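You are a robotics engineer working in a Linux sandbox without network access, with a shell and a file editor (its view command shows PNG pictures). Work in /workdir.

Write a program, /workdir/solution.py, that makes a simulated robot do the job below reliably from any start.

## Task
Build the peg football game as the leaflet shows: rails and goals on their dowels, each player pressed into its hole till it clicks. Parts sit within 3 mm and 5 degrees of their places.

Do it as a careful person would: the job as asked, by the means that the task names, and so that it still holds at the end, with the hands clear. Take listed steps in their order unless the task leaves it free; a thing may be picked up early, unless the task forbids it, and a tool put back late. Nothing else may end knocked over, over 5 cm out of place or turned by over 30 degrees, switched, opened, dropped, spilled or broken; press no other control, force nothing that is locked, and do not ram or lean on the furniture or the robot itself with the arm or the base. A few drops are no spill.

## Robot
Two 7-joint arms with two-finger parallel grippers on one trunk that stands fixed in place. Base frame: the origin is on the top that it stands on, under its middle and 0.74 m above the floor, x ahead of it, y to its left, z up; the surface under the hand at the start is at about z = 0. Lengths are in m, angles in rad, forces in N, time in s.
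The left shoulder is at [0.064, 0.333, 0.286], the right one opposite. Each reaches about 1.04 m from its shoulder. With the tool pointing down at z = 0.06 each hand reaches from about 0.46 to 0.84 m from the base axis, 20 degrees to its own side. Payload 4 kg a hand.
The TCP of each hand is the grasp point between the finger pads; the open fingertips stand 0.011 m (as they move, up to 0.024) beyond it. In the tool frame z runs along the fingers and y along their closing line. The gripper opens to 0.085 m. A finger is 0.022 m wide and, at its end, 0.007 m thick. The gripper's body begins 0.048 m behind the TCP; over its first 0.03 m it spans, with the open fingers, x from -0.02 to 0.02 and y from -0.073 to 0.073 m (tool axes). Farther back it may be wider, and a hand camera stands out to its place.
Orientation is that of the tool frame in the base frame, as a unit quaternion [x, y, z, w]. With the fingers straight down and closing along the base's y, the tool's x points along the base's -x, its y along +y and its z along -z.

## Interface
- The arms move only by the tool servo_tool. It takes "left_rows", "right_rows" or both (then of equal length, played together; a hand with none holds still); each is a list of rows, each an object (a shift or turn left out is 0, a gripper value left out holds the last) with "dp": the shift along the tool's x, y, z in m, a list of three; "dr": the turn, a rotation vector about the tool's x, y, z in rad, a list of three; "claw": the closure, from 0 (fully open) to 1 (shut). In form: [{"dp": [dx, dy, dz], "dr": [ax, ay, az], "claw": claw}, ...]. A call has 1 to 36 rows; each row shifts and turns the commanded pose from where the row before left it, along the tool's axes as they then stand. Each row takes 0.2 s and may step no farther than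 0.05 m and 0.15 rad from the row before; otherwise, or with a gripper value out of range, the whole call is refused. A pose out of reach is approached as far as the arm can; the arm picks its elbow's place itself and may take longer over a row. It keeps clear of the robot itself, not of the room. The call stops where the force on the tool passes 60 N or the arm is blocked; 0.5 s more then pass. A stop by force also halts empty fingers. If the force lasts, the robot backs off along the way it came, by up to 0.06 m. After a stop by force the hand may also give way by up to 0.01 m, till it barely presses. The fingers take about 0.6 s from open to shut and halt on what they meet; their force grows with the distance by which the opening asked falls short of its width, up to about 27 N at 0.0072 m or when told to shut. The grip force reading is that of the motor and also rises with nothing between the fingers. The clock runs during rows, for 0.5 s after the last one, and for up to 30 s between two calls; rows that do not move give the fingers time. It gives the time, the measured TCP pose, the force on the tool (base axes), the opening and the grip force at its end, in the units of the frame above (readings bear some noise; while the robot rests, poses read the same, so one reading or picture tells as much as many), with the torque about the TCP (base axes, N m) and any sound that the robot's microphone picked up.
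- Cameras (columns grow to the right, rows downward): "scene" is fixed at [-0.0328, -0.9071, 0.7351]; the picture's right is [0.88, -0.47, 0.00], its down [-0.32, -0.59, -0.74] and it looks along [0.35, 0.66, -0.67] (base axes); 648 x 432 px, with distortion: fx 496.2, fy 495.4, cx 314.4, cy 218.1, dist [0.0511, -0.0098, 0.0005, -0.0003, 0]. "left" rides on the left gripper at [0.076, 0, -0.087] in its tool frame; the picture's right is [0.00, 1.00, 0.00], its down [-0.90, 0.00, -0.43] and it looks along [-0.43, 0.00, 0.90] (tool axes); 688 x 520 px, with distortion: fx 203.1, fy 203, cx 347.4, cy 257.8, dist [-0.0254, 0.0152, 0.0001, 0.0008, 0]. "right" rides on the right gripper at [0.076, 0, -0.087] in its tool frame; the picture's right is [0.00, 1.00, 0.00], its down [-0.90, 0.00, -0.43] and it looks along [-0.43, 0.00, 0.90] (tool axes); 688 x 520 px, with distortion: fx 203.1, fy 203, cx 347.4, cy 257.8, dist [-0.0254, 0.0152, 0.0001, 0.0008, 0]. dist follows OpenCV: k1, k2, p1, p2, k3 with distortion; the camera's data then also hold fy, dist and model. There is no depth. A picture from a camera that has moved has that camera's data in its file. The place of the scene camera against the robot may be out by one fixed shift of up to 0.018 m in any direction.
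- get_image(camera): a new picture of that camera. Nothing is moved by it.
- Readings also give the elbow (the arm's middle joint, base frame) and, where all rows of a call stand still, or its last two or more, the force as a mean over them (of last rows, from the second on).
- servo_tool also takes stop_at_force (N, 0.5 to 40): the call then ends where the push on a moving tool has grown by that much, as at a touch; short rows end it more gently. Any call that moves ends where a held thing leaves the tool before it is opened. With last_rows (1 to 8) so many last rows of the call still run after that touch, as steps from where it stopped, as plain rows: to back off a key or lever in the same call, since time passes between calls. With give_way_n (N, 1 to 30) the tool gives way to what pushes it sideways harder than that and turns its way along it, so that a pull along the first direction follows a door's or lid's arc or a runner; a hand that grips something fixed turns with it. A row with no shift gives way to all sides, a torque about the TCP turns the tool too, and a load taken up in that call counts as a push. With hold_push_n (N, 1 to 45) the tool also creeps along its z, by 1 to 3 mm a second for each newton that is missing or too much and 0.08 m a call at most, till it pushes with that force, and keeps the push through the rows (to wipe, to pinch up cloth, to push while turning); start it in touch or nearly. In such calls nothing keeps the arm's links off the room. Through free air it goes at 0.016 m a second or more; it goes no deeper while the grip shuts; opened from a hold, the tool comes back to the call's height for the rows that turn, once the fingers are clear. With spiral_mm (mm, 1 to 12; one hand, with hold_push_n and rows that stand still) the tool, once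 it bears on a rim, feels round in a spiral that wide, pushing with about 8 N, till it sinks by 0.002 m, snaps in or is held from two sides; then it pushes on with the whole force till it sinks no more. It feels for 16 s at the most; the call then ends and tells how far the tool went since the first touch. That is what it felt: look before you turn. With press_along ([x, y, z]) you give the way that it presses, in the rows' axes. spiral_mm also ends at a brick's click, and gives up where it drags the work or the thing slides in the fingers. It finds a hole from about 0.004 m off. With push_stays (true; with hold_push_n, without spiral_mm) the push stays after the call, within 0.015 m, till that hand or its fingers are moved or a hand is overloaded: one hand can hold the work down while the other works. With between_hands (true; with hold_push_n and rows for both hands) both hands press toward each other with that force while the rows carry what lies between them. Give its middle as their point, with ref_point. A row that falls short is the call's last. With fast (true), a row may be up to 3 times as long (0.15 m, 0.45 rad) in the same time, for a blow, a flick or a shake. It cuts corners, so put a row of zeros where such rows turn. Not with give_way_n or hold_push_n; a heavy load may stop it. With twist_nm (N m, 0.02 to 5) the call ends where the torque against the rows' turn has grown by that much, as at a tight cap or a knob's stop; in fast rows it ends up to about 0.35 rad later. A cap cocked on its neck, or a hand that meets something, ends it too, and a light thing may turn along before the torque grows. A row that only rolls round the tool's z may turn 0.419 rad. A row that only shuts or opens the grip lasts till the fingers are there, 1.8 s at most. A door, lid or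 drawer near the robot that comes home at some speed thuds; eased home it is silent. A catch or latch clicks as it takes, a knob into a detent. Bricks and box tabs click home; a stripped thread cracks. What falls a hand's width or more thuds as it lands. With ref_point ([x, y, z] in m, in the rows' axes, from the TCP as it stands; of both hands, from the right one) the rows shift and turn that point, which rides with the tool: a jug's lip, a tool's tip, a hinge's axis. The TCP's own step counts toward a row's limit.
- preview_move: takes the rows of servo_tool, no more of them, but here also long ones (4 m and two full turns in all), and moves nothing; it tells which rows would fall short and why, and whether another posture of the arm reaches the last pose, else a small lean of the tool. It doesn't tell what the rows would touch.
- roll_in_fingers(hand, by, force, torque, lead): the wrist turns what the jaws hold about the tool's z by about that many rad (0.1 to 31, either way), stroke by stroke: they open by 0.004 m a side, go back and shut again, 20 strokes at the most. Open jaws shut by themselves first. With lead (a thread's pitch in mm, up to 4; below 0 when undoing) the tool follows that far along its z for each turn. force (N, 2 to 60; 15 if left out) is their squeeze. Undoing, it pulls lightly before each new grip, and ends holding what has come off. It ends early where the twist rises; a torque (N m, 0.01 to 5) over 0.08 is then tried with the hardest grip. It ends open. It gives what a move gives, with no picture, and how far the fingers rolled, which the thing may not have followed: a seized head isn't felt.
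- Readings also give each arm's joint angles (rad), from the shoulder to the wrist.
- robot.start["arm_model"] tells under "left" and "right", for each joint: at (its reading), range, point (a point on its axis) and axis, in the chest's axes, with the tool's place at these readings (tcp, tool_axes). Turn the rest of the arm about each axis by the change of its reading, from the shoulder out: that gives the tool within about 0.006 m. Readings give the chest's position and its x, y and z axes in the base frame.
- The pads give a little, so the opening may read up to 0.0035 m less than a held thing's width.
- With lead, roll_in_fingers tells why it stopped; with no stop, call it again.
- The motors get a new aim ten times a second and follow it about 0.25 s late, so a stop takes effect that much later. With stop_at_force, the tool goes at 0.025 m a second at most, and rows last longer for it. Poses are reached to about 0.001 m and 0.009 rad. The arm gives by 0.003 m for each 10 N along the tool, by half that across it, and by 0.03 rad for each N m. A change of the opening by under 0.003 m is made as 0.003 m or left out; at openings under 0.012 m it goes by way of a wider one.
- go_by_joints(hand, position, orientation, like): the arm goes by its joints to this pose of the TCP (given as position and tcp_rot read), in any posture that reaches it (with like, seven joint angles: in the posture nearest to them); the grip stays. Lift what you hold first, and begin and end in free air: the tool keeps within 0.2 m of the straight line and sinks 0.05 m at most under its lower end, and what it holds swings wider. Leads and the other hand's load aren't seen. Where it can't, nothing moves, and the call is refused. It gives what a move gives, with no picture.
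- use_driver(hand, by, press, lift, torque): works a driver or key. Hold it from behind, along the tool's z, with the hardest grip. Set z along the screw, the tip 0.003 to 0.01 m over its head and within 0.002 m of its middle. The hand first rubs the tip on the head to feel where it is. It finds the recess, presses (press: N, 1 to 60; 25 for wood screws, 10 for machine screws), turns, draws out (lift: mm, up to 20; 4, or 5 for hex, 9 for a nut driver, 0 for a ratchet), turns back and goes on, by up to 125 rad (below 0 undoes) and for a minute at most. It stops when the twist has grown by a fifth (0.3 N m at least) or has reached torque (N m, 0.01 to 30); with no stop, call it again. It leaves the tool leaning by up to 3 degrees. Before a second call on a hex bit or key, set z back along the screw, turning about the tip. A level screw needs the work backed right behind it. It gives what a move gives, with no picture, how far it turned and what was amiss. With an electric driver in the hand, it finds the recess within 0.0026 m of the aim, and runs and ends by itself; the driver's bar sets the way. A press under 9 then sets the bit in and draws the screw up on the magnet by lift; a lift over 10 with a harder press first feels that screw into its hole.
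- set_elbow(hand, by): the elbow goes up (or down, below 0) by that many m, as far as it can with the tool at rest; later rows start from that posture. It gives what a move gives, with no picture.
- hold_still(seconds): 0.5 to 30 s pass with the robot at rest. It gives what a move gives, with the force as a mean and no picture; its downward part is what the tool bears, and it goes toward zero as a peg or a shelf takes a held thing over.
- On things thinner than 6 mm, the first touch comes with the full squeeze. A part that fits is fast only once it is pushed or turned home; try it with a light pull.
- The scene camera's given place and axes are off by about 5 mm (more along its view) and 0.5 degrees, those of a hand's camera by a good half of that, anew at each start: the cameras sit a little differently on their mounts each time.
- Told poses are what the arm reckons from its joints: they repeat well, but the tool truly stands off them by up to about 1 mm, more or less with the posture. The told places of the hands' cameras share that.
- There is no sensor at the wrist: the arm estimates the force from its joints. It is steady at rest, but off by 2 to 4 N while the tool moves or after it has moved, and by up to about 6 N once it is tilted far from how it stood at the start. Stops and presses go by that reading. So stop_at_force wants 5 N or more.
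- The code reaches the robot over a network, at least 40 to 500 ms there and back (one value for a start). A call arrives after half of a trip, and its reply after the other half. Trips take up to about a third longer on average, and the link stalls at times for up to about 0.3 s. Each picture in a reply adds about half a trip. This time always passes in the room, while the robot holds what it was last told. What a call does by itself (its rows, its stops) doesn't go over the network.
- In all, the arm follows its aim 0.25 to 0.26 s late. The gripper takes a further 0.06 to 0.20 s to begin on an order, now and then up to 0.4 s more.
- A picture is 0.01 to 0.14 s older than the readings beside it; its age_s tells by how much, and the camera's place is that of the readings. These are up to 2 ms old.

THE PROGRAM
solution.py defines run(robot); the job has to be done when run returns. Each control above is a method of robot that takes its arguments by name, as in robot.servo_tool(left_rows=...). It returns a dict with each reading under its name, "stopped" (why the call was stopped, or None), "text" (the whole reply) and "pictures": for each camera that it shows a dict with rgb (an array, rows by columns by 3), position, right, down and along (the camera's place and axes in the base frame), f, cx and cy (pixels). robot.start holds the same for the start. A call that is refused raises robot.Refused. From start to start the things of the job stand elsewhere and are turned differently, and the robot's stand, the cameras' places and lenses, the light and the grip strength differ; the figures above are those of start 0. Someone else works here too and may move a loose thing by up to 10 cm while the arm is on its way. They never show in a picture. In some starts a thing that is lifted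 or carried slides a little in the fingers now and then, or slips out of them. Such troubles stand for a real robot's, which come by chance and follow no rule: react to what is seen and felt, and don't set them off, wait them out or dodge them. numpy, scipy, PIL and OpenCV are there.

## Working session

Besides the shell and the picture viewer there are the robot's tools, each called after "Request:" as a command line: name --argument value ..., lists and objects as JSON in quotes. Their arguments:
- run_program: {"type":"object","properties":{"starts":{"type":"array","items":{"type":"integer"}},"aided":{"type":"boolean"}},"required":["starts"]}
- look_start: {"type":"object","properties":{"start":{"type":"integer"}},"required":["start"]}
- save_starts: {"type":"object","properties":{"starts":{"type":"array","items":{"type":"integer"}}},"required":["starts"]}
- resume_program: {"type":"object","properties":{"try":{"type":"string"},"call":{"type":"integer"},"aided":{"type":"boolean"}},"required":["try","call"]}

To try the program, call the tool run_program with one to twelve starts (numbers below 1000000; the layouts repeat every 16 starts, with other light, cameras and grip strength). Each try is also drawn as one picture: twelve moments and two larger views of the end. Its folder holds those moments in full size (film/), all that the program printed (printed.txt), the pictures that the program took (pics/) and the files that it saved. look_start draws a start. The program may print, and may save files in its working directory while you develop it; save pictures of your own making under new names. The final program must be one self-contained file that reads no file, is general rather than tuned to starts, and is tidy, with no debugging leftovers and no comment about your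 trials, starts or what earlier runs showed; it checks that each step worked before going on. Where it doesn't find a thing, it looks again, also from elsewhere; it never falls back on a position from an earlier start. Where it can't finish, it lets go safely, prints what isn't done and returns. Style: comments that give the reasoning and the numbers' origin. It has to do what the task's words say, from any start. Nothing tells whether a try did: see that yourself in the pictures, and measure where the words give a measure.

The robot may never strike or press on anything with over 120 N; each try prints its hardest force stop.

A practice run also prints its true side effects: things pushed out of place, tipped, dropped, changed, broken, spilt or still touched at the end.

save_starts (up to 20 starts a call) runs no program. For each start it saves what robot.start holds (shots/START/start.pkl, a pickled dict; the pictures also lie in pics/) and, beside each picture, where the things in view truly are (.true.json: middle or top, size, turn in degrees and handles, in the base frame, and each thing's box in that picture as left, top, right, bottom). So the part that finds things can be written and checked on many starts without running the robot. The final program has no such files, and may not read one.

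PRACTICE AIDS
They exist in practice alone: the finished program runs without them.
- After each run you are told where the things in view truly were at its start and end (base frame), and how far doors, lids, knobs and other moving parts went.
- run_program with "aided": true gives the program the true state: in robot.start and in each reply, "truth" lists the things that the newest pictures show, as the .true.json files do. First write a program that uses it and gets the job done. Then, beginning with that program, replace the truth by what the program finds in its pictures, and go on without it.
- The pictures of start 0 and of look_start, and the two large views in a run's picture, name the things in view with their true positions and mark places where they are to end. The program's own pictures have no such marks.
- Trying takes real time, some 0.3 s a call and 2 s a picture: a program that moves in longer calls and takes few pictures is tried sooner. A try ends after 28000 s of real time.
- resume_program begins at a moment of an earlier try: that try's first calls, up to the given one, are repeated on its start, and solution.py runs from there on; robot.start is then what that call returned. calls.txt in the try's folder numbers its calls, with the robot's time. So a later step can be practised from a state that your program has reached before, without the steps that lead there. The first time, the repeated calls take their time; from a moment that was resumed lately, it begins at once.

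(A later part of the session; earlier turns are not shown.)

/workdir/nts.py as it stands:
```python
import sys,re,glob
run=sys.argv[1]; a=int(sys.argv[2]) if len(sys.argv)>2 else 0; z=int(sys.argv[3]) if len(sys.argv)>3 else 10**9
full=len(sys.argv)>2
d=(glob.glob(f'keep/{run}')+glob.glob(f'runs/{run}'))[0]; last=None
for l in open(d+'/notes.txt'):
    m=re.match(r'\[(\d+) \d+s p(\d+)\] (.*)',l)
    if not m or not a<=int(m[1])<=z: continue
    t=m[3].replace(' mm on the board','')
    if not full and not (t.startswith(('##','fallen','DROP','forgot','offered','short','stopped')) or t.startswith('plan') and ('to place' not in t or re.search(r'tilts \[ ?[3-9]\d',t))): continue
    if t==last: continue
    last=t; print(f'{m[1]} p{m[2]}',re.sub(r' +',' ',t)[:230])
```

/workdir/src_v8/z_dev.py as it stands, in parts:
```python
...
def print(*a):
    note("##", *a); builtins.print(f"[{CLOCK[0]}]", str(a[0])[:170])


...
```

```bash
cd /workdir && for d in runs/029_*; do echo == $d; grep -E "inspect|##" $d/notes.txt | cut -c1-330; done
```

```text
== runs/029_start120
[193 262s p42] inspect 0.66/67/0.2 0.83/36/0.6 0.79/67/0.2 0.91/67/0.1 0.90/67/0.2 0.81/67/0.4
[386 481s p75] inspect 0.63/67/0.3 0.83/36/0.2 0.73/67/0.2 0.90/67/0.1 0.93/67/0.1 0.84/67/0.3 0.81/67/0.4 0.87/67/0.2 0.79/67/0.2 0.70/67/0.5 0.94/36/0.7 0.73/67/1.1
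[389 485s p76] inspect 0.79/67/0.3
[448 573s p87] inspect 0.64/67/0.4 1.00/36/0.3 0.83/36/0.4 0.87/67/0.2 0.91/67/0.2 0.85/67/0.4 0.82/67/0.6 0.90/67/0.4 0.76/67/0.4 0.78/67/0.5 0.83/36/0.8 0.79/67/0.9 0.69/147/0.5 0.89/100/0.3
[451 577s p88] inspect 0.88/67/0.5
[521 667s p101] inspect 0.82/67/0.4 0.78/67/0.2 0.81/67/0.2 0.91/67/0.3 0.94/67/0.1 0.75/67/0.5 0.81/67/0.5 0.88/67/0.3 0.75/67/0.2 0.97/36/0.4 0.97/36/0.5 0.90/67/0.9 0.73/151/0.5 0.84/149/0.3 0.89/98/0.5 0.80/116/0.3
[614 787s p117] inspect 0.70/67/0.2 1.00/36/0.3 0.86/36/0.4 0.79/67/0.2 0.90/67/0.2 0.85/67/0.5 0.78/67/0.6 0.91/67/0.3 0.78/67/0.2 0.78/67/0.5 0.81/36/0.6 0.85/67/0.4 0.76/147/0.6 0.88/96/0.3 0.83/112/0.8 0.74/99/0.3 0.93/144/0.5 0.86/144/0.7
== runs/029_start121
[205 261s p42] inspect 0.64/67/0.4 0.87/67/0.5 0.76/67/0.5 1.00/36/0.7 0.76/67/0.1 0.88/67/0.1
[208 265s p43] inspect 0.72/67/0.4
[219 283s p46] ## the blue player at (105, 0) mm on the board: the right hand was stopped: stopped in row 22 (right hand): the held thing left the tool; the commanded pose is now the measured one
[415 538s p88] inspect 0.60/67/0.4 0.91/67/0.4 0.76/67/0.4 1.00/36/0.2 0.73/67/0.3 0.87/67/0.3 0.60/67/0.4 0.90/67/0.4 0.82/67/0.2 0.91/67/0.6 0.82/67/0.4 1.00/36/0.4
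[418 541s p89] inspect 0.66/67/0.4 0.61/67/0.4
[421 548s p90] inspect 0.52/67/0.7
[450 580s p95] inspect 0.81/36/0.3 0.75/67/0.5 0.97/36/0.5 0.67/67/0.3 0.87/67/0.2 0.85/67/0.4 0.66/67/0.5 0.93/67/0.4 0.85/67/0.2 0.88/67/0.5 0.79/67/0.5 0.76/67/0.1
[505 656s p106] inspect 0.76/67/0.7 0.87/67/0.4 0.72/67/0.5 1.00/36/0.2 0.75/67/0.2 0.79/67/0.4 0.84/67/0.6 0.88/67/0.4 0.88/67/0.3 0.88/67/0.6 0.82/67/0.4 1.00/36/0.4 0.79/146/0.6 0.73/135/0.3
[551 716s p115] ## the end rail at (158, 0) mm on the board: the right hand was stopped: stopped in row 2 (right hand): the held thing left the tool; the commanded pose is now the measured one
[621 847s p130] inspect 0.64/67/1.4 1.00/36/0.3 0.72/67/0.5 0.88/67/0.3 0.87/67/0.3 0.78/67/0.4 0.82/67/0.5 0.87/67/0.2 0.79/67/0.2 0.70/67/0.7 0.94/36/0.5 0.90/67/0.1 0.83/146/0.6 0.75/126/0.7 0.84/116/0.5 0.86/100/0.6
[624 851s p131] inspect 0.82/67/0.9
[705 951s p146] inspect 0.78/36/0.3 0.72/67/0.7 1.00/36/0.4 1.00/36/0.3 0.79/67/0.3 0.90/67/0.4 0.84/67/0.2 0.82/67/0.5 0.78/67/0.5 0.73/67/0.6 0.76/67/0.4 0.73/67/0.3 0.77/141/0.5 0.72/149/0.5 0.72/116/0.9 0.66/94/0.5 0.72/105/0.8 0.83/144/0.4
== runs/029_start122
[104 152s p27] ## the red player at (-45, 0) mm on the board: the right hand was stopped: stopped in row 11 (right hand): the held thing left the tool; the commanded pose is now the measured one
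[259 348s p59] inspect 0.73/67/0.3 0.87/67/0.3 0.82/67/0.3 0.81/67/0.4 0.88/67/0.6 1.00/36/0.7
[376 476s p80] ## the blue player at (20, 55) mm on the board: the right hand was stopped: stopped in row 1 (right hand): the held thing left the tool; the commanded pose is now the measured one
[488 625s p103] inspect 0.63/67/0.3 0.93/67/0.5 0.96/67/0.5 0.78/67/0.1 0.75/67/0.5 0.97/36/0.2 0.64/36/0.7 0.76/67/0.5 0.94/36/0.4 0.76/67/0.6 0.82/67/0.5 0.82/67/0.5
[491 630s p104] inspect 0.63/67/0.5 0.79/67/0.2
[494 636s p105] inspect 0.75/67/0.1
[548 716s p116] inspect 0.84/67/0.3 1.00/36/0.4 0.72/67/0.6 0.82/67/0.3 0.76/67/0.3 0.73/67/0.4 0.78/67/0.5 0.87/67/0.6 0.75/67/0.6 0.73/67/1.3 1.00/36/0.9 0.85/67/0.4 0.68/148/0.5 0.79/130/0.6
[625 818s p130] inspect 0.81/67/0.5 0.93/67/0.6 0.87/67/0.7 0.79/67/0.4 1.00/36/0.1 0.87/67/0.5 0.84/67/0.3 0.73/67/0.8 0.78/67/0.7 0.94/67/1.1 0.91/67/1.1 0.83/36/0.2 0.74/151/0.3 0.90/149/0.4 0.81/80/0.8 0.90/116/0.5
[739 956s p148] inspect 0.88/67/0.5 0.93/67/0.5 0.88/67/0.7 0.93/67/0.4 1.00/36/0.4 0.91/67/0.4 0.78/67/0.4 1.00/36/0.1 0.69/67/0.6 0.85/67/0.8 0.79/67/0.7 0.81/67/0.5 0.76/108/0.2 0.82/146/0.4 0.72/101/0.4 0.83/115/0.6 0.96/144/0.6 0.92/144/0.3
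== runs/029_start123
[184 275s p45] inspect 0.72/67/0.2 0.90/67/0.4 0.73/67/0.4 1.00/36/0.8 0.67/67/0.1 0.90/67/0.2
[345 483s p76] inspect 0.45/67/0.6 0.87/67/0.3 0.86/36/0.4 1.00/36/0.3 0.84/67/0.2 0.87/67/0.3 0.64/67/0.7 0.88/67/0.3 0.81/67/0.4 0.88/67/0.3 0.81/67/0.5 0.94/36/0.4
[348 487s p77] inspect 0.84/67/0.2 0.54/67/0.5
[351 494s p78] inspect 0.75/67/0.7
[357 504s p80] ## the goal at (-137.5, 0) mm on the board: the goal next to it is not where it was
[369 522s p84] ## the goal at (-137.5, 0) mm on the board: the goal faces the other way
[375 532s p86] ## the goal at (-137.5, 0) mm on the board: the goal faces the other way
[418 602s p96] ## the goal at (137.5, 0) mm on the board: the board is not where it was
[443 646s p103] ## the goal at (137.5, 0) mm on the board: the board is not where it was
[462 683s p106] ## the goal at (137.5, 0) mm on the board: the goal had to be pushed to where it can be gripped
[496 734s p114] inspect 0.67/36/0.7 0.70/67/0.6 0.97/36/0.4 0.69/67/0.5 0.87/67/0.1 0.90/67/0.3 0.85/67/0.8 0.94/67/0.4 0.85/67/0.3 0.81/67/0.4 0.78/67/0.3 0.75/67/0.2 0.75/138/0.7 0.72/146/0.5
[563 842s p127] inspect 0.64/36/0.3 0.69/67/0.5 0.97/36/0.5 0.69/67/0.6 0.88/67/0.1 0.91/67/0.3 0.78/67/0.9 0.90/67/0.4 0.88/67/0.3 0.76/67/0.5 0.78/67/0.4 0.76/67/0.2 0.78/138/0.6 0.73/146/0.6 0.83/116/0.8 0.74/106/0.5
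[566 847s p128] inspect 0.87/67/0.6
[648 968s p143] inspect 0.81/36/0.5 0.66/67/0.6 0.97/36/0.4 0.73/67/0.5 0.87/67/0.3 0.91/67/0.4 0.88/67/0.9 0.82/67/0.4 0.85/67/0.3 0.82/67/0.4 0.72/67/0.4 0.73/67/0.3 0.86/138/0.6 0.82/146/0.5 0.77/116/0.8 0.70/105/0.5 0.91/133/0.5 0.97/118/0.5
== runs/029_start124
[190 276s p43] inspect 0.43/67/0.1 1.00/36/0.3 0.92/36/0.7 0.79/67/0.4 0.90/67/0.2 0.81/67/0.4
[193 281s p44] inspect 0.72/67/0.3
[332 449s p66] ## the blue player at (20, 55) mm on the board: it does not sit on its place
[457 632s p93] inspect 0.60/67/0.2 0.89/36/0.2 0.70/67/0.2 0.93/67/0.3 0.87/67/0.2 0.81/67/0.5 0.79/67/0.2 0.82/67/0.8 0.78/67/0.3 0.69/67/1.3 0.86/36/0.6 0.85/67/0.1
[460 636s p94] inspect 0.91/67/0.4
[516 724s p105] inspect 0.73/67/0.6 1.00/36/0.4 0.92/36/0.6 0.84/67/0.1 0.90/67/0.2 0.87/67/0.2 0.82/67/0.8 0.93/67/0.6 0.85/67/0.3 0.78/67/1.1 1.00/36/0.9 0.84/67/0.1 0.72/147/0.5 0.76/86/0.3
[589 817s p118] inspect 0.93/67/0.5 0.78/67/0.2 0.82/67/0.1 0.87/67/0.6 0.88/67/0.2 0.73/67/0.5 0.90/67/0.7 0.90/67/0.6 0.72/67/0.3 0.72/36/0.8 1.00/36/0.5 0.90/67/0.3 0.74/151/0.5 0.84/149/0.4 0.88/96/0.4 0.78/116/0.6
[677 940s p134] inspect 0.86/36/0.4 1.00/36/0.2 1.00/36/0.4 0.72/67/0.2 0.88/67/0.1 0.88/67/0.4 0.87/67/0.5 0.87/67/0.8 0.82/67/0.3 0.76/67/0.9 0.72/67/0.6 0.73/67/0.3 0.70/140/0.6 0.89/149/0.4 0.78/116/0.9 0.62/79/0.7 0.90/144/0.7 0.89/123/0.7
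[680 945s p135] inspect 0.78/116/0.6
== runs/029_start125
[260 287s p45] inspect 0.81/67/0.3 0.94/36/0.3 0.75/67/0.4 0.88/67/0.2 0.90/67/0.4 0.81/67/0.6
[449 474s p78] inspect 0.64/67/0.2 1.00/36/0.1 0.70/67/0.3 0.93/67/0.2 0.87/67/0.1 0.85/67/0.6 0.78/67/0.1 0.93/67/0.3 0.87/67/0.1 0.75/67/0.5 1.00/36/0.5 0.84/67/0.4
[452 477s p79] inspect 0.73/67/0.4
[504 551s p90] inspect 0.70/67/0.3 0.86/36/0.1 0.89/36/0.3 0.79/67/0.2 0.96/67/0.1 0.93/67/0.6 0.84/67/0.2 0.82/67/0.4 0.87/67/0.1 0.79/67/0.4 0.72/36/0.5 0.84/67/0.5 0.75/151/0.4 0.90/143/0.2
[576 630s p103] inspect 0.88/67/0.4 0.75/67/0.2 0.81/67/0.4 0.87/67/0.3 0.88/67/0.2 0.76/67/0.5 0.91/67/0.4 0.84/67/0.2 0.78/67/0.2 0.89/36/0.5 1.00/36/0.3 0.84/67/0.4 0.80/150/0.3 0.83/150/0.4 0.78/110/0.6 0.77/102/0.5
[668 732s p119] inspect 0.67/67/0.5 1.00/36/0.1 0.86/36/0.3 0.79/67/0.1 0.94/67/0.2 0.97/67/0.6 0.97/67/0.3 0.85/67/0.5 0.84/67/0.1 0.76/67/0.5 0.69/36/0.6 0.85/67/0.2 0.77/151/0.3 0.88/156/0.3 0.75/109/0.9 0.60/85/0.1 0.93/144/0.6 0.91/144/0.6
[671 736s p120] inspect 0.81/116/0.6
== runs/029_start126
[214 282s p46] inspect 0.49/67/0.6 1.00/36/0.3 0.72/67/0.4 0.91/67/0.3 0.91/67/0.3 0.79/67/0.5
[217 286s p47] inspect 0.51/67/0.2
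[220 292s p48] inspect 0.78/67/0.7
[400 501s p80] inspect 0.67/67/0.8 1.00/36/0.2 0.70/67/0.2 0.91/67/0.3 0.84/67/0.2 0.78/67/0.3 0.73/67/0.4 0.81/67/0.4 0.78/67/0.3 0.66/67/0.8 0.81/36/0.9 0.84/67/0.4
[433 551s p87] ## the goal at (137.5, 0) mm on the board: the goal is not where it was
[466 596s p95] inspect 0.84/67/0.7 0.91/67/0.3 0.87/67/0.3 0.90/67/0.6 0.88/67/0.1 1.00/36/0.1 0.57/67/0.7 0.93/67/0.3 0.66/67/0.3 0.97/36/0.4 0.73/67/1.2 0.88/67/0.4 0.73/128/0.3 0.84/148/0.7
[469 600s p96] inspect 0.85/67/0.6
[536 689s p109] inspect 0.88/67/0.7 0.79/67/0.2 0.82/67/0.1 0.91/67/0.5 0.91/67/0.1 0.72/67/0.5 0.96/67/0.3 0.93/67/0.4 0.70/67/0.4 0.97/36/0.3 1.00/36/0.8 0.93/67/0.4 0.74/151/0.4 0.86/151/0.6 0.89/102/0.1 0.78/103/0.3
[546 700s p112] ## the side rail at (0, -103) mm on the board: the side rail moved
[561 720s p117] ## the side rail at (0, -103) mm on the board: the side rail moved
[673 859s p137] inspect 0.75/67/0.6 1.00/36/0.2 1.00/36/0.5 0.85/67/0.6 0.88/67/0.3 0.84/67/0.5 0.91/67/0.6 0.90/67/0.5 0.93/67/0.3 0.73/67/0.7 0.92/36/0.6 0.76/67/0.4 0.77/150/0.6 0.84/123/0.4 0.81/103/0.8 0.64/84/0.3 0.85/144/0.5 0.94/141/0.6
[676 863s p138] inspect 0.83/110/0.2
== runs/029_start127
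[177 283s p41] inspect 0.76/67/0.7 0.79/67/0.3 0.81/67/0.3 0.96/67/0.6 0.93/67/0.3 0.76/67/0.6
[359 524s p73] inspect 0.67/67/0.3 1.00/36/0.1 0.76/67/0.1 0.88/67/0.3 0.90/67/0.4 0.84/67/0.3 0.82/67/0.3 0.88/67/0.6 0.82/67/0.1 0.70/67/0.3 0.78/36/1.5 0.85/67/0.4
[415 620s p84] inspect 0.75/67/0.5 1.00/36/0.2 0.81/36/0.4 0.81/67/0.3 0.96/67/0.5 0.88/67/0.3 0.82/67/0.1 0.88/67/0.6 0.84/67/0.3 0.75/67/0.3 0.83/36/1.4 0.88/67/0.2 0.72/149/0.4 0.89/119/0.2
[485 726s p97] inspect 0.90/67/0.8 0.82/67/0.3 0.82/67/0.2 0.93/67/0.4 0.88/67/0.5 0.70/67/0.3 0.79/67/0.3 0.91/67/0.5 0.76/67/0.0 1.00/36/0.5 0.94/36/1.0 0.84/67/0.2 0.74/151/0.2 0.85/150/0.3 0.85/97/0.4 0.76/116/0.2
[572 854s p112] inspect 0.69/67/0.7 0.97/36/0.2 0.83/36/0.4 0.81/67/0.3 0.93/67/0.5 0.90/67/0.4 0.81/67/0.1 0.87/67/0.8 0.81/67/0.2 0.72/67/0.3 0.89/36/1.0 0.88/67/0.1 0.73/149/0.4 0.89/116/0.4 0.81/108/0.5 0.73/102/0.3 0.97/144/0.5 0.92/144/0.7
== runs/029_start128
[228 289s p47] inspect 0.75/67/0.2 0.87/67/0.2 0.91/67/0.4 0.87/67/0.2 1.00/36/0.2 0.94/67/0.3
[423 517s p80] inspect 0.78/67/0.3 0.84/67/0.3 0.87/67/0.5 0.85/67/0.3 1.00/36/0.1 0.88/67/0.2 0.70/67/0.3 1.00/36/0.1 0.67/67/0.0 0.87/67/0.2 0.90/67/0.4 0.67/67/0.7
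[478 604s p91] inspect 0.90/67/0.5 0.91/67/0.3 0.69/67/0.6 1.00/36/0.0 0.70/67/0.2 0.88/67/0.2 0.88/67/0.6 0.88/67/0.2 0.84/67/0.3 0.84/67/0.3 0.88/67/0.4 0.97/36/0.9 0.82/148/0.4 0.76/131/0.5
[546 692s p104] inspect 0.87/67/0.5 0.93/67/0.3 0.81/67/0.4 0.76/67/0.3 0.81/36/0.3 0.90/67/0.3 0.85/67/0.6 0.67/67/0.3 0.78/67/0.1 0.93/67/0.3 0.88/67/0.3 1.00/36/1.1 0.78/151/0.4 0.81/149/0.5 0.82/79/0.5 0.89/116/0.5
[636 805s p120] inspect 0.87/67/0.6 0.85/67/0.5 0.73/67/0.6 0.81/67/0.3 0.97/36/0.2 0.87/67/0.3 0.91/67/0.6 0.70/67/0.2 0.78/67/0.1 0.88/67/0.1 0.93/67/0.2 0.89/36/1.0 0.87/151/0.4 0.81/149/0.6 0.80/79/0.2 0.82/116/0.8 0.91/144/0.4 0.93/118/0.5
== runs/029_start129
[192 243s p41] inspect 0.55/67/0.3 1.00/36/0.8 0.76/67/0.2 0.93/67/0.2 0.88/67/0.3 0.75/67/0.6
[195 247s p42] inspect 0.73/67/0.5
[361 430s p73] inspect 0.43/67/0.3 1.00/36/0.5 0.72/67/0.3 0.91/67/0.1 0.87/67/0.3 0.70/67/0.5 0.81/67/0.3 0.87/67/0.5 0.73/67/0.2 0.76/67/0.3 1.00/36/0.6 0.87/67/0.2
[364 433s p74] inspect 0.84/67/0.6
[417 510s p85] inspect 0.72/36/0.3 1.00/36/0.4 1.00/36/0.5 0.87/67/0.2 0.87/67/0.2 0.75/67/0.6 0.81/67/0.5 0.88/67/0.4 0.84/67/0.1 0.78/67/0.3 0.70/67/0.8 0.85/67/0.3 0.71/149/0.5 0.89/159/0.3
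[484 590s p98] inspect 0.84/67/0.6 0.76/67/0.4 0.85/67/0.3 0.88/67/0.2 0.90/67/0.1 0.76/67/0.5 0.97/67/0.6 0.87/67/0.5 0.73/67/0.3 1.00/36/0.3 0.86/36/0.4 0.85/67/0.2 0.72/150/0.5 0.83/151/0.4 0.74/116/0.5 0.87/98/0.3
[493 600s p101] ## the side rail at (0, -103) mm on the board: the side rail moved
[508 620s p106] ## the side rail at (0, -103) mm on the board: the side rail moved
[613 765s p126] inspect 0.69/36/0.3 1.00/36/0.3 1.00/36/0.5 0.90/67/0.1 0.87/67/0.4 0.75/67/0.4 0.84/67/0.4 0.85/67/0.5 0.81/67/0.1 0.81/67/0.3 0.69/67/0.8 0.82/67/0.1 0.73/150/1.0 0.96/160/0.7 0.72/109/0.8 0.58/84/0.5 0.88/144/0.5 0.84/144/0.9
[616 769s p127] inspect 0.79/116/0.6
== runs/029_start130
[160 212s p33] ## the red player at (20, -55) mm on the board: the right hand was stopped: stopped in row 12 (right hand): the held thing left the tool; the commanded pose is now the measured one
[240 316s p51] inspect 0.63/67/0.2 0.69/67/0.5 0.78/67/0.1 0.88/67/0.4 0.90/67/0.1 0.73/67/1.0
[243 319s p52] inspect 0.47/36/0.4
[246 326s p53] inspect 0.84/67/0.6
[408 507s p84] inspect 0.63/67/0.2 0.92/36/0.2 0.73/67/0.1 0.88/67/0.3 0.93/67/0.1 0.84/67/0.6 0.79/67/0.5 0.93/67/0.7 0.81/67/0.1 0.73/67/0.3 0.89/36/0.9 0.85/67/0.6
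[411 511s p85] inspect 0.88/67/0.4
[466 592s p96] inspect 0.70/67/0.7 1.00/36/0.3 0.97/36/0.4 0.82/67/0.2 0.91/67/0.2 0.88/67/0.7 0.84/67/0.7 0.94/67/0.6 0.76/67/0.2 0.79/67/0.3 0.83/36/0.8 0.72/67/0.7 0.78/151/0.5 0.91/127/0.3
[540 680s p109] inspect 0.93/67/0.8 0.75/67/0.3 0.79/67/0.2 0.90/67/0.5 0.85/67/0.1 0.73/67/0.7 0.91/67/0.8 0.91/67/0.7 0.73/67/0.2 0.97/36/0.2 0.83/36/0.6 0.91/67/0.4 0.77/150/0.4 0.83/151/0.4 0.78/102/0.6 0.75/104/0.3
[636 793s p125] inspect 0.70/67/0.7 1.00/36/0.2 1.00/36/0.4 0.79/67/0.2 0.85/67/0.2 0.79/67/0.6 0.84/67/0.5 0.94/67/0.7 0.73/67/0.2 0.78/67/0.3 0.83/36/0.6 0.72/67/0.3 0.77/151/0.5 0.90/134/0.3 0.80/109/0.8 0.63/86/0.2 0.92/144/0.5 0.94/144/0.8
[639 797s p126] inspect 0.78/116/0.5
== runs/029_start131
[195 300s p45] inspect 0.48/67/0.5 0.97/36/0.4 0.69/67/0.5 0.87/67/0.4 0.82/67/0.1 0.76/67/1.1
[198 305s p46] inspect 0.64/36/0.9
[201 312s p47] inspect 0.85/67/0.2
[344 508s p78] inspect 0.61/67/0.2 1.00/36/0.2 0.67/67/0.3 0.84/67/0.2 0.79/67/0.3 0.69/67/0.5 0.69/67/0.1 0.84/67/0.4 0.72/67/0.4 0.69/67/0.5 1.00/36/0.4 0.78/67/0.4
[347 512s p79] inspect 0.85/67/0.2
[353 519s p81] ## the goal at (-137.5, 0) mm on the board: the goal is not where it was
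[413 620s p94] inspect 0.64/67/0.8 1.00/36/0.2 1.00/36/0.3 0.76/67/0.3 0.81/67/0.3 0.84/67/0.4 0.87/67/0.6 0.88/67/0.3 0.79/67/0.3 0.79/67/0.5 0.83/36/0.6 0.82/67/0.1 0.80/148/0.6 0.72/120/0.5
[416 624s p95] inspect 0.87/67/0.4
[485 733s p108] inspect 0.90/67/0.4 0.72/67/0.3 0.76/67/0.4 0.82/67/0.6 0.85/67/0.4 0.76/67/0.5 0.87/67/0.6 0.85/67/0.3 0.73/67/0.2 1.00/36/0.4 0.94/36/0.4 0.88/67/0.3 0.76/150/0.5 0.78/150/0.5 0.69/101/0.5 0.77/111/0.2
[557 845s p121] inspect 0.63/67/0.4 1.00/36/0.4 1.00/36/0.4 0.72/67/0.4 0.90/67/0.4 0.84/67/0.4 0.70/67/0.5 0.87/67/0.3 0.76/67/0.4 0.75/67/0.6 0.92/36/0.6 0.81/67/0.4 0.80/148/0.7 0.84/118/0.5 0.73/114/0.6 0.62/96/0.4 0.89/144/0.5 0.79/144/0.6
[560 850s p122] inspect 0.81/67/0.5 0.81/116/0.2
```

```bash
cd /workdir && cat > endchk.py <<'E'
"""paste: start | board x y yaw | then parts: kind x y z yaw ..."""
import sys,re,numpy as np
H=[(-105,0),(-65,55),(-45,0),(-65,-55),(20,-55),(65,55),(105,0),(65,-55),(45,0),(20,55),(-20,55),(-20,-55)]
for line in sys.stdin:
    if not line.strip(): continue
    f=line.split('|'); b=list(map(float,f[1].split())); c,s=np.cos(np.radians(b[2])),np.sin(np.radians(b[2])); out=[]
    for p in f[2:]:
        k,*v=p.split(); v=list(map(float,v)); d=np.array(v[:2])-b[:2]; u=np.array([c*d[0]+s*d[1],-s*d[0]+c*d[1]])
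        want={'S':(0,103),'E':(158,0),'G':(137.5,0)}[k]; e=np.abs(u)-want
        y=v[2]-b[2]; y=(y-(90 if k=='E' else 0)+90)%180-90 if k!='G' else (y-(180 if u[0]<0 else 0)+180)%360-180
        out.append(f"{k} {np.hypot(*e):.1f}/{y:.0f}"+('!!' if np.hypot(*e)>3 or abs(y)>2 else ''))
    print(f[0],*out,sep='  ')
E
python3 endchk.py <<'E'
120|297 -198 -85|S 399 -189 95|E 310 -356 5|G 284 -61 95|S 194 -208 95|E 283 -41 5|G 309 -335 -85
121|282 -153 172|S 298 -51 -8|E 439 -176 82|G 419 -173 -9|S 268 -255 -8|E 126 -130 -98|G 146 -133 172
122|258 40 -2|S 253 -63 -3|E 416 33 -93|G 120 46 178|S 262 142 -2|E 100 46 -92|G 395 34 -2
123|261 76 -179|S 264 -27 1|E 419 80 91|G 399 80 1|S 259 179 1|E 104 72 -89|G 123 73 -178
124|333 -191 -85|S 436 -183 95|E 345 -349 5|G 322 -54 95|S 230 -200 95|E 320 -34 5|G 343 -329 -85
125|287 -194 -92|S 390 -196 88|E 282 -351 -1|G 291 -56 88|S 184 -191 88|E 292 -36 -1|G 283 -331 -92
126|313 -191 -89|S 416 -189 91|E 315 -349 1|G 310 -53 91|S 210 -192 91|E 310 -33 1|G 315 -329 -89
127|288 -208 -83|S 390 -195 97|E 308 -364 7|G 271 -71 97|S 187 -221 97|E 269 -51 7|G 305 -345 -83
128|323 -206 98|S 221 -221 98|E 301 -49 8|G 343 -342 -82|S 425 -191 98|E 345 -362 9|G 303 -69 98
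129|313 -203 -96|S 415 -213 84|E 297 -360 -6|G 328 -66 84|S 210 -192 84|E 330 -46 -6|G 298 -340 -96
130|304 -194 -89|S 407 -193 90|E 305 -352 1|G 302 -57 91|S 201 -196 91|E 301 -36 1|G 305 -332 -89
131|283 -214 -87|S 386 -209 93|E 275 -56 -177|G 275 -76 93|S 180 -219 93|E 291 -372 3|G 290 -352 -87
E
python3 nts.py 029_start121 418 452 | cut -c1-220; echo; python3 nts.py 029_start124 290 400 | cut -c1-260
```

```text
120  S 0.6/0  E 1.0/0  G 1.0/0  S 1.1/0  E 0.5/0  G 0.0/0
121  S 1.7/0  E 1.1/0  G 1.2/-1  S 0.3/0  E 1.1/0  G 0.9/0
122  S 1.4/-1  E 1.5/-1  G 1.3/0  S 1.0/0  E 0.5/0  G 1.3/0
123  S 1.2/0  E 1.2/0  G 1.7/0  S 0.2/0  E 1.6/0  G 0.8/1
124  S 1.1/0  E 1.9/0  G 1.0/0  S 0.4/0  E 0.9/0  G 2.2/0
125  S 1.6/0  E 1.0/1  G 1.0/0  S 0.6/0  E 0.5/1  G 0.9/0
126  S 0.2/0  E 0.8/0  G 0.8/0  S 0.8/0  E 0.2/0  G 0.7/0
127  S 0.5/0  E 1.1/0  G 0.6/0  S 1.3/0  E 0.3/0  G 0.6/0
128  S 0.7/0  E 0.5/0  G 0.9/0  S 0.7/0  E 0.5/1  G 1.2/0
129  S 0.9/0  E 0.5/0  G 0.7/0  S 0.6/0  E 0.5/0  G 0.7/0
130  S 0.8/-1  E 1.8/0  G 0.6/0  S 0.2/0  E 0.2/0  G 1.5/0
131  S 0.4/0  E 0.3/0  G 1.1/0  S 0.4/0  E 0.3/0  G 0.7/0
418 p89 inspect 0.66/67/0.4 0.61/67/0.4
421 p90 inspect 0.52/67/0.7
430 p93 fallen? blue player
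430 p93 tray orange [ 328. -489.] [282. 192.] -0.0
430 p93 tray teal [329. 107.] [220. 320.] 90.0
431 p94 seat [-0.45 1.21 3.6 ] [-5.93 -3.26 -0.12] 0.94 36
432 p94 pressing pose right [0. 8.] 0.29
446 p94 press 10 [[0.1, -0.0, -0.5, 43.0], [0.1, -0.0, -0.6, 49.8]] False
446 p94 pressed [ 0.91 0.84 -0.55] [-0.2 -6.6 49.8] False
450 p95 inspect 0.81/36/0.3 0.75/67/0.5 0.97/36/0.5 0.67/67/0.3 0.87/67/0.2 0.85/67/0.4 0.66/67/0.5 0.93/67/0.4 0.85/67/0.2 0.88/67/0.5 0.79/67/0.5 0.76/67/0.1
451 p95 plan the goal at (-137.5, 0) right 0.36 [ 377.17 -510.2 4.31] grip ((0, 0, 30), 64, True) 0.08 tilts [0. 0.] headings [-0. -9.] to place

292 p61 confirm [ 0.14 -1.91 -0. ] 0.82 67
294 p62 confirm [-0.31 0.25 -0. ] 0.96 67
296 p63 both [-0.29 -0.34 0.25] 0.82 0.93 67 [ 314.55 -433.21 15.58] [-0.12 -0.03 -0. ]
297 p63 gripped 14.8 [-0.6 1.7 -0.3] [ 0.52 -0.38 27.82]
300 p64 in hand [-0.76 -0.39 -1.32] [ 0.08 2.11 -0. ] 0.84 51 14.8 
302 p65 in hand [-0.4 -0.11 0.05] [ 0.03 -0.72 -0. ] 0.87 54 14.8 
306 p65 stage 1 [1.25 0.33 8.24] [-0.9 1. 0.1] False [0.01, 0.06, -0.05]
319 p65 press 13 [[1.2, -0.2, -1.0, 13.5], [0.4, -0.3, -1.6, 17.6]] False
322 p66 seat [-0.32 1.03 4.92] [-6.18 -1.8 0.01] 0.36 67
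323 p66 pressing pose right [0. 0.] 0.01
331 p66 press 0 [] False
331 p66 pressed [-0.14 -0.32 -6.21] [-1.5 1. 1. ] False
332 p66 ## the blue player at (20, 55): it does not sit on its place
341 p69 fallen? blue player 0.85 201 [ 398.74 -210.19 29.3 ] 72 90
341 p69 tray orange [ 337. -506.] [214. 276.] 90.0
341 p69 tray teal [365. 77.] [254. 168.] 0.9
342 p69 plan the blue player at (20, 55) right 11.75 [ 398.74 -210.19 29.81] grip ((0, 0, 10), 15, False) 0.028 tilts [0. 0.] headings [-18. 65.] to ('stop', array([247.83, -83.09, 29.81]), 90)
345 p70 confirm [0.45 0.26 0. ] 0.88 67
347 p71 confirm [-0.27 -0.05 0. ] 0.87 67
347 p71 refit [ 399.11 -210.07 30.37] 0.5
349 p72 both [ 0.04 -0.06 -0.44] 0.87 0.87 67 [ 399.19 -210.15 29.91] [ 0.04 -0.09 0. ]
350 p72 gripped 14.8 [-1.6 -0.1 0.6] [-9.61 -0.28 18.39]
355 p73 set down [-0.24 0.3 -0.1 ] [-2.2 -0.6 0.8]
359 p73 plan the blue player at (20, 55) right 7.37 [247.83 -83.09 29.81] grip ((0, 0, 10), 15, False) 0.028 tilts [45. 45.] headings [ 65. -55.] to ('stop', array([392.05, -61.74, 32.31]), 0)
362 p74 confirm [-0.13 -0.77 0. ] 0.94 67
364 p75 confirm [ 1.29 1.93 -0. ] 0.88 67
364 p75 refit [247.96 -83.97 28.9 ] 0.7
366 p76 both [-0.05 -0.01 -0.12] 0.82 0.72 67 [247.86 -84.02 28.56] [ 0.03 0.04 -0. ]
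367 p76 gripped 14.8 [1.1 4.3 3.4] [-6.22 0.24 33.78]
372 p77 set down [-0.36 0.22 -1.2 ] [0.5 2. 0.8]
376 p77 plan the blue player at (20, 55) right 0.0 [392.05 -61.74 32.31] grip ((0, 0, 13), 15, True) 0.03 tilts [0. 0.] headings [35. 5.] to place
379 p78 confirm [ 0.65 0.08 -0. ] 1.0 36
381 p79 confirm [ 0.19 0.06 -0. ] 0.91 67
381 p79 refit [392.61 -61.83 31.85] 0.5
383 p80 both [ 0.04 -0.08 0.22] 0.96 0.93 67 [392.72 -61.8 31.99] [ 0.01 -0.08 -0. ]
384 p80 gripped 14.8 [-0.6 -0.2 -0.8] [ 0.1 -0.15 26.91]
387 p81 in hand [ 0.11 -0.09 -0.01] [ 0.01 -0.01 -0. ] 0.9 48 14.8 
389 p82 in hand [ 0.04 -0.26 -0.01] [0.05 0.03 0. ] 0.91 47 14.8 
392 p82 stage 1 [ 0.13 -0.12 6.69] [0.1 1.3 0.3] False [-0.05, -0.09, 0.18]
400 p82 press 8 [[1.2, 0.1, 1.3, 19.9], [0.9, 0.2, -2.5, 12.8]] True
```

```bash
cd /workdir && python3 nts.py 029_start123 351 496 | grep -v inspect | cut -c1-220; echo; python3 nts.py 029_start126 537 590 | cut -c1-240;  echo; python3 nts.py 029_start129 485 530 | cut -c1-240
```

```text
352 p78 plan the goal at (-137.5, 0) right 0.64 [ 377.59 -210.05 4.44] grip ((0, 0, 30), 64, True) 0.08 tilts [0. 0.] headings [-180. -179.] to place
355 p79 confirm [ 0. 0.32 -0. ] 0.8 138
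357 p80 confirm [-0.26 0.32 0. ] 0.86 132
357 p80 neighbour goal 0.25 141
357 p80 ## the goal at (-137.5, 0): the goal next to it is not where it was
363 p82 found goal [ 410.3 -173.65 4.43] -178 0
363 p82 facing [0.1 0.16] 1.0 0.3
363 p82 tray orange [ 326. -211.] [298. 208.] 0.0
364 p82 plan the goal at (-137.5, 0) right 0.81 [ 410.3 -173.65 4.43] grip ((0, 0, 30), 64, True) 0.08 tilts [10. 10.] headings [ 2. -179.] to place
367 p83 confirm [ 0.12 -0.09 0. ] 0.98 116
369 p84 confirm [-0.49 -0.09 0. ] 0.88 133
369 p84 ## the goal at (-137.5, 0): the goal faces the other way
370 p84 plan the goal at (-137.5, 0) right 3.5 [ 409.93 -173.82 4.43] grip ((0, 0, 30), 64, True) 0.08 tilts [8. 8.] headings [-178. -179.] to place
373 p85 confirm [0.17 0.34 0. ] 0.85 138
375 p86 confirm [-0.28 0.42 0. ] 0.87 134
375 p86 facing [0.17 1.49] -1.0 0.17
375 p86 ## the goal at (-137.5, 0): the goal faces the other way
376 p86 plan the goal at (-137.5, 0) right 3.62 [ 377.17 -209.88 4.5 ] grip ((0, 0, 30), 64, True) 0.08 tilts [0. 0.] headings [-180. -179.] to place
379 p87 confirm [ 0.14 -0.15 0. ] 0.8 138
381 p88 confirm [0.2 0.5 0. ] 0.85 133
383 p89 both [-0.03 0.15 -0.23] 0.83 0.9 123 [ 377.01 -209.47 5.11] [ 0.01 0.13 -0. ]
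386 p89 gripped 64.0 [-0.1 -0.1 -0.2] [-0.29 -0.12 30.69]
389 p90 in hand [ 0.28 -0.11 0.02] [0.02 0.11 0.01] 0.82 115 64.0 
391 p91 in hand [0.48 0.03 0.14] [-0.03 0.25 0.03] 0.85 115 64.0 
395 p91 stage 1 [ 0.71 0.09 -0.03] [ 1.9 -0.2 0.4] False [-0.19, -0.19, -0.03]
398 p91 pressing pose right [120. 0.] 0.17
401 p91 pressed [-0.03 0.24 -0.31] [ 0.6 -0.6 0.6] False
404 p91 plan the goal at (137.5, 0) left 8.23 [ 410.48 -173.14 4.43] grip ((0, 0, 30), 64, True) 0.08 tilts [20. 20.] headings [-178. -179.] to place
407 p92 confirm [-1.49 -0.89 0. ] 0.88 137
409 p93 confirm [ 0.38 -0.19 0. ] 0.88 131
411 p94 both [ 0.05 -0. -0.03] 0.73 0.69 111 [ 408.99 -174.22 5.22] [ 0.3 -0.04 0. ]
413 p94 gripped 64.0 [ 0.2 0.1 -0.7] [-11.18 -0.1 33.16]
416 p95 in hand [0.03 0.06 2.21] [ 0.01 1.39 -0.03] 0.68 82 64.0 
418 p96 in hand [0.51 0.07 0.05] [-0.01 -0.33 -0.03] 0.88 82 64.0 
418 p96 ## the goal at (137.5, 0): the board is not where it was
421 p97 in hand [-0.44 -0.08 -0.01] [0.02 0.14 0.09] 0.6 81 64.0 
423 p97 set down [0.19 0.19 2.47] [-0.8 1.3 0.8]
430 p98 plan the goal at (137.5, 0) left 10.54 [ 409.3 -174.26 5.22] grip ((0, 0, 30), 64, True) 0.08 tilts [20. 20.] headings [-178. -178.] to place
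433 p99 confirm [-0.04 -0.16 0. ] 0.83 138
435 p100 confirm [0.3 0.07 0. ] 0.8 131
437 p101 both [-0.11 -0.16 0.2 ] 0.72 0.66 102 [ 409.17 -174.51 5.77] [ 0.18 -0.08 0. ]
438 p101 gripped 64.0 [-1. 0.9 0.6] [-10.4 -0.22 31.69]
441 p102 in hand [ 0.08 -0.1 1.92] [0.03 1.49 0.05] 0.66 83 64.0 
443 p103 in hand [0.58 0.04 0.06] [-0. -0.3 -0.02] 0.84 83 64.0 
443 p103 ## the goal at (137.5, 0): the board is not where it was
446 p104 in hand [-0.44 -0.03 -0. ] [0.04 0.12 0.07] 0.6 83 64.0 
448 p104 set down [0.15 0.05 2.21] [-1.8 1.5 0.6]
455 p105 plan the goal at (137.5, 0) left 9.76 [ 409.36 -174.59 5.77] grip (2, False) 0.0 tilts [15. 15.] headings [1. 1.] to ('stop', array([ 408.58, -144.6 , 5.77]), 0)
458 p106 confirm [-0.42 0.09 0. ] 0.96 129
461 p106 shoved [-1.46 30.82 0.06] [-0.78 29.99 0. ] [-1.4 0.8 -0.7]
462 p106 ## the goal at (137.5, 0): the goal had to be pushed to where it can be gripped
468 p108 found goal [ 410.76 -158.95 5.05] -1 0
468 p108 tray orange [ 325. -211.] [208. 296.] 90.0
468 p108 tray teal [302. 301.] [ 27. 199.] 88.8
469 p108 plan the goal at (137.5, 0) left 0.27 [ 410.76 -158.95 5.05] grip ((0, 0, 30), 64, True) 0.08 tilts [0. 0.] headings [179. 1.] to place
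472 p109 confirm [-0.57 -0.27 0. ] 0.8 138
474 p110 confirm [0.54 0.13 0. ] 0.88 134
476 p111 both [0.07 0.27 0.13] 0.79 0.91 121 [ 410.28 -158.86 5.78] [ 0.14 0.16 -0. ]
477 p111 gripped 64.0 [-1.3 1.3 0.5] [-0.68 -0.22 31.71]
480 p112 in hand [ 0.15 0.19 -0.15] [-0.08 -0.2 0.11] 0.85 116 64.0 
482 p113 in hand [-0.64 0.75 -0.22] [-0.13 -0.48 0.07] 0.91 138 64.0 
486 p113 stage 1 [ 0.43 -0.17 0.05] [-1.6 0. 0.5] False [0.01, -0.07, 0.2]
489 p113 pressing pose left [0. 0.] 0.07
492 p113 pressed [ 0.11 -0.12 0.33] [-1.5 1.1 0.8] False

537 p109 plan the side rail at (0, -103) right 0.31 [325.25 130.69 4.81] grip ((0, 0, 13), 14, True) 0.028 tilts [15. 15.] headings [-0. 91.] to place
540 p110 confirm [ 0.28 -0.22 0. ] 0.95 100
542 p111 confirm [0.24 0.09 0. ] 1.0 111
546 p112 both [-0.06 0.1 0.61] 0.96 1.0 66 [325.69 130.62 5.6 ] [0. 0.11 0. ]
546 p112 ## the side rail at (0, -103): the side rail moved
552 p114 found side rail [325.88 130.53 5.01] 0 0
552 p114 tray orange [ 305. -173.] [28. 11.] 71.6
552 p114 tray teal [327. 106.] [218. 320.] 90.0
553 p114 plan the side rail at (0, -103) right 0.31 [326.03 178.42 5.38] grip ((0, 0, 13), 14, True) 0.028 tilts [15. 15.] headings [-0. 91.] to place
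556 p115 confirm [0.5 0.3 0. ] 0.96 101
558 p116 confirm [-0.68 -0.11 -0. ] 0.98 111
561 p117 both [-0.22 -0.08 0.36] 0.96 1.0 66 [325.66 178.58 5.43] [-0. -0.06 0. ]
561 p117 ## the side rail at (0, -103): the side rail moved
567 p119 found side rail [326.12 178.39 4.73] 0 0
567 p119 tray orange [ 248. -147.] [6. 8.] 90.0
567 p119 tray teal [326. 107.] [324. 218.] -0.0
568 p119 plan the side rail at (0, -103) right 1.66 [325.96 130.39 4.43] grip ((30, 0, 13), 14, True) 0.028 tilts [8. 8.] headings [-0. 91.] to place
571 p120 confirm [0.04 0.12 0. ] 1.0 120
573 p121 confirm [0. 0.22 0. ] 1.0 91
576 p122 both [-0.05 -0.13 0. ] 0.98 0.96 70 [325.89 130.45 5.48] [ 0.08 -0.01 0. ]
578 p122 gripped 13.899999999999999 [-0.3 -1.5 -0.3] [-27.88 0.3 32.43]
581 p123 in hand [-0.05 -0.17 -0.99] [-0. -0.69 -0.01] 0.89 53 13.899999999999999 
583 p124 in hand [-0.03 0.1 -0.24] [-0. -0.27 -0.05] 0.83 53 13.899999999999999 
585 p125 in hand [ 0.07 -0.22 3.86] [-0. -0.86 -0.09] 0.77 52 13.899999999999999 

485 p98 plan the side rail at (0, -103) right 0.3 [329.27 132.7 4.95] grip ((0, 0, 13), 14, True) 0.028 tilts [15. 15.] headings [-0. 83.] to place
488 p99 confirm [1.14 0.12 0. ] 0.97 102
490 p100 confirm [-0.25 -0.16 0. ] 1.0 119
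493 p101 both [-0.42 0.04 0.43] 0.95 1.0 71 [329.79 132.76 5.68] [-0. -0.03 0. ]
493 p101 ## the side rail at (0, -103): the side rail moved
499 p103 found side rail [330.05 132.53 4.64] 0 0
499 p103 tray orange [ 314. -188.] [29. 11.] 73.3
499 p103 tray teal [331. 108.] [216. 322.] 90.0
500 p103 plan the side rail at (0, -103) right 0.31 [330.01 180.51 4.59] grip ((0, 0, 13), 14, True) 0.028 tilts [15. 15.] headings [ 0. 83.] to place
503 p104 confirm [-0.36 0.1 0. ] 0.95 102
505 p105 confirm [0.65 0. 0. ] 0.97 120
508 p106 both [-0.21 -0.07 0.25] 0.98 1.0 73 [330.04 180.5 5.92] [-0.01 -0.02 0. ]
508 p106 ## the side rail at (0, -103): the side rail moved
514 p108 found side rail [330.21 180.63 4.98] 0 0
514 p108 tray orange [409. -54.] [10. 60.] 90.0
514 p108 tray teal [331. 109.] [216. 324.] 90.0
515 p108 plan the side rail at (0, -103) right 1.61 [330.28 132.59 4.4 ] grip ((30, 0, 13), 14, True) 0.028 tilts [8. 8.] headings [-0. 83.] to place
518 p109 confirm [-0.22 -0.08 0. ] 1.0 123
520 p110 confirm [-0.29 0.21 0. ] 1.0 93
523 p111 both [ 0.13 -0.08 -0.11] 0.97 1.0 72 [329.94 132.5 5.53] [0.01 0.04 0. ]
526 p111 gripped 14.1 [1.1 0.6 1.9] [-27.98 -0.7 32.49]
529 p112 in hand [-0.01 -0.44 -0.5 ] [ 0. -0.3 -0.24] 0.87 60 14.1 
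```

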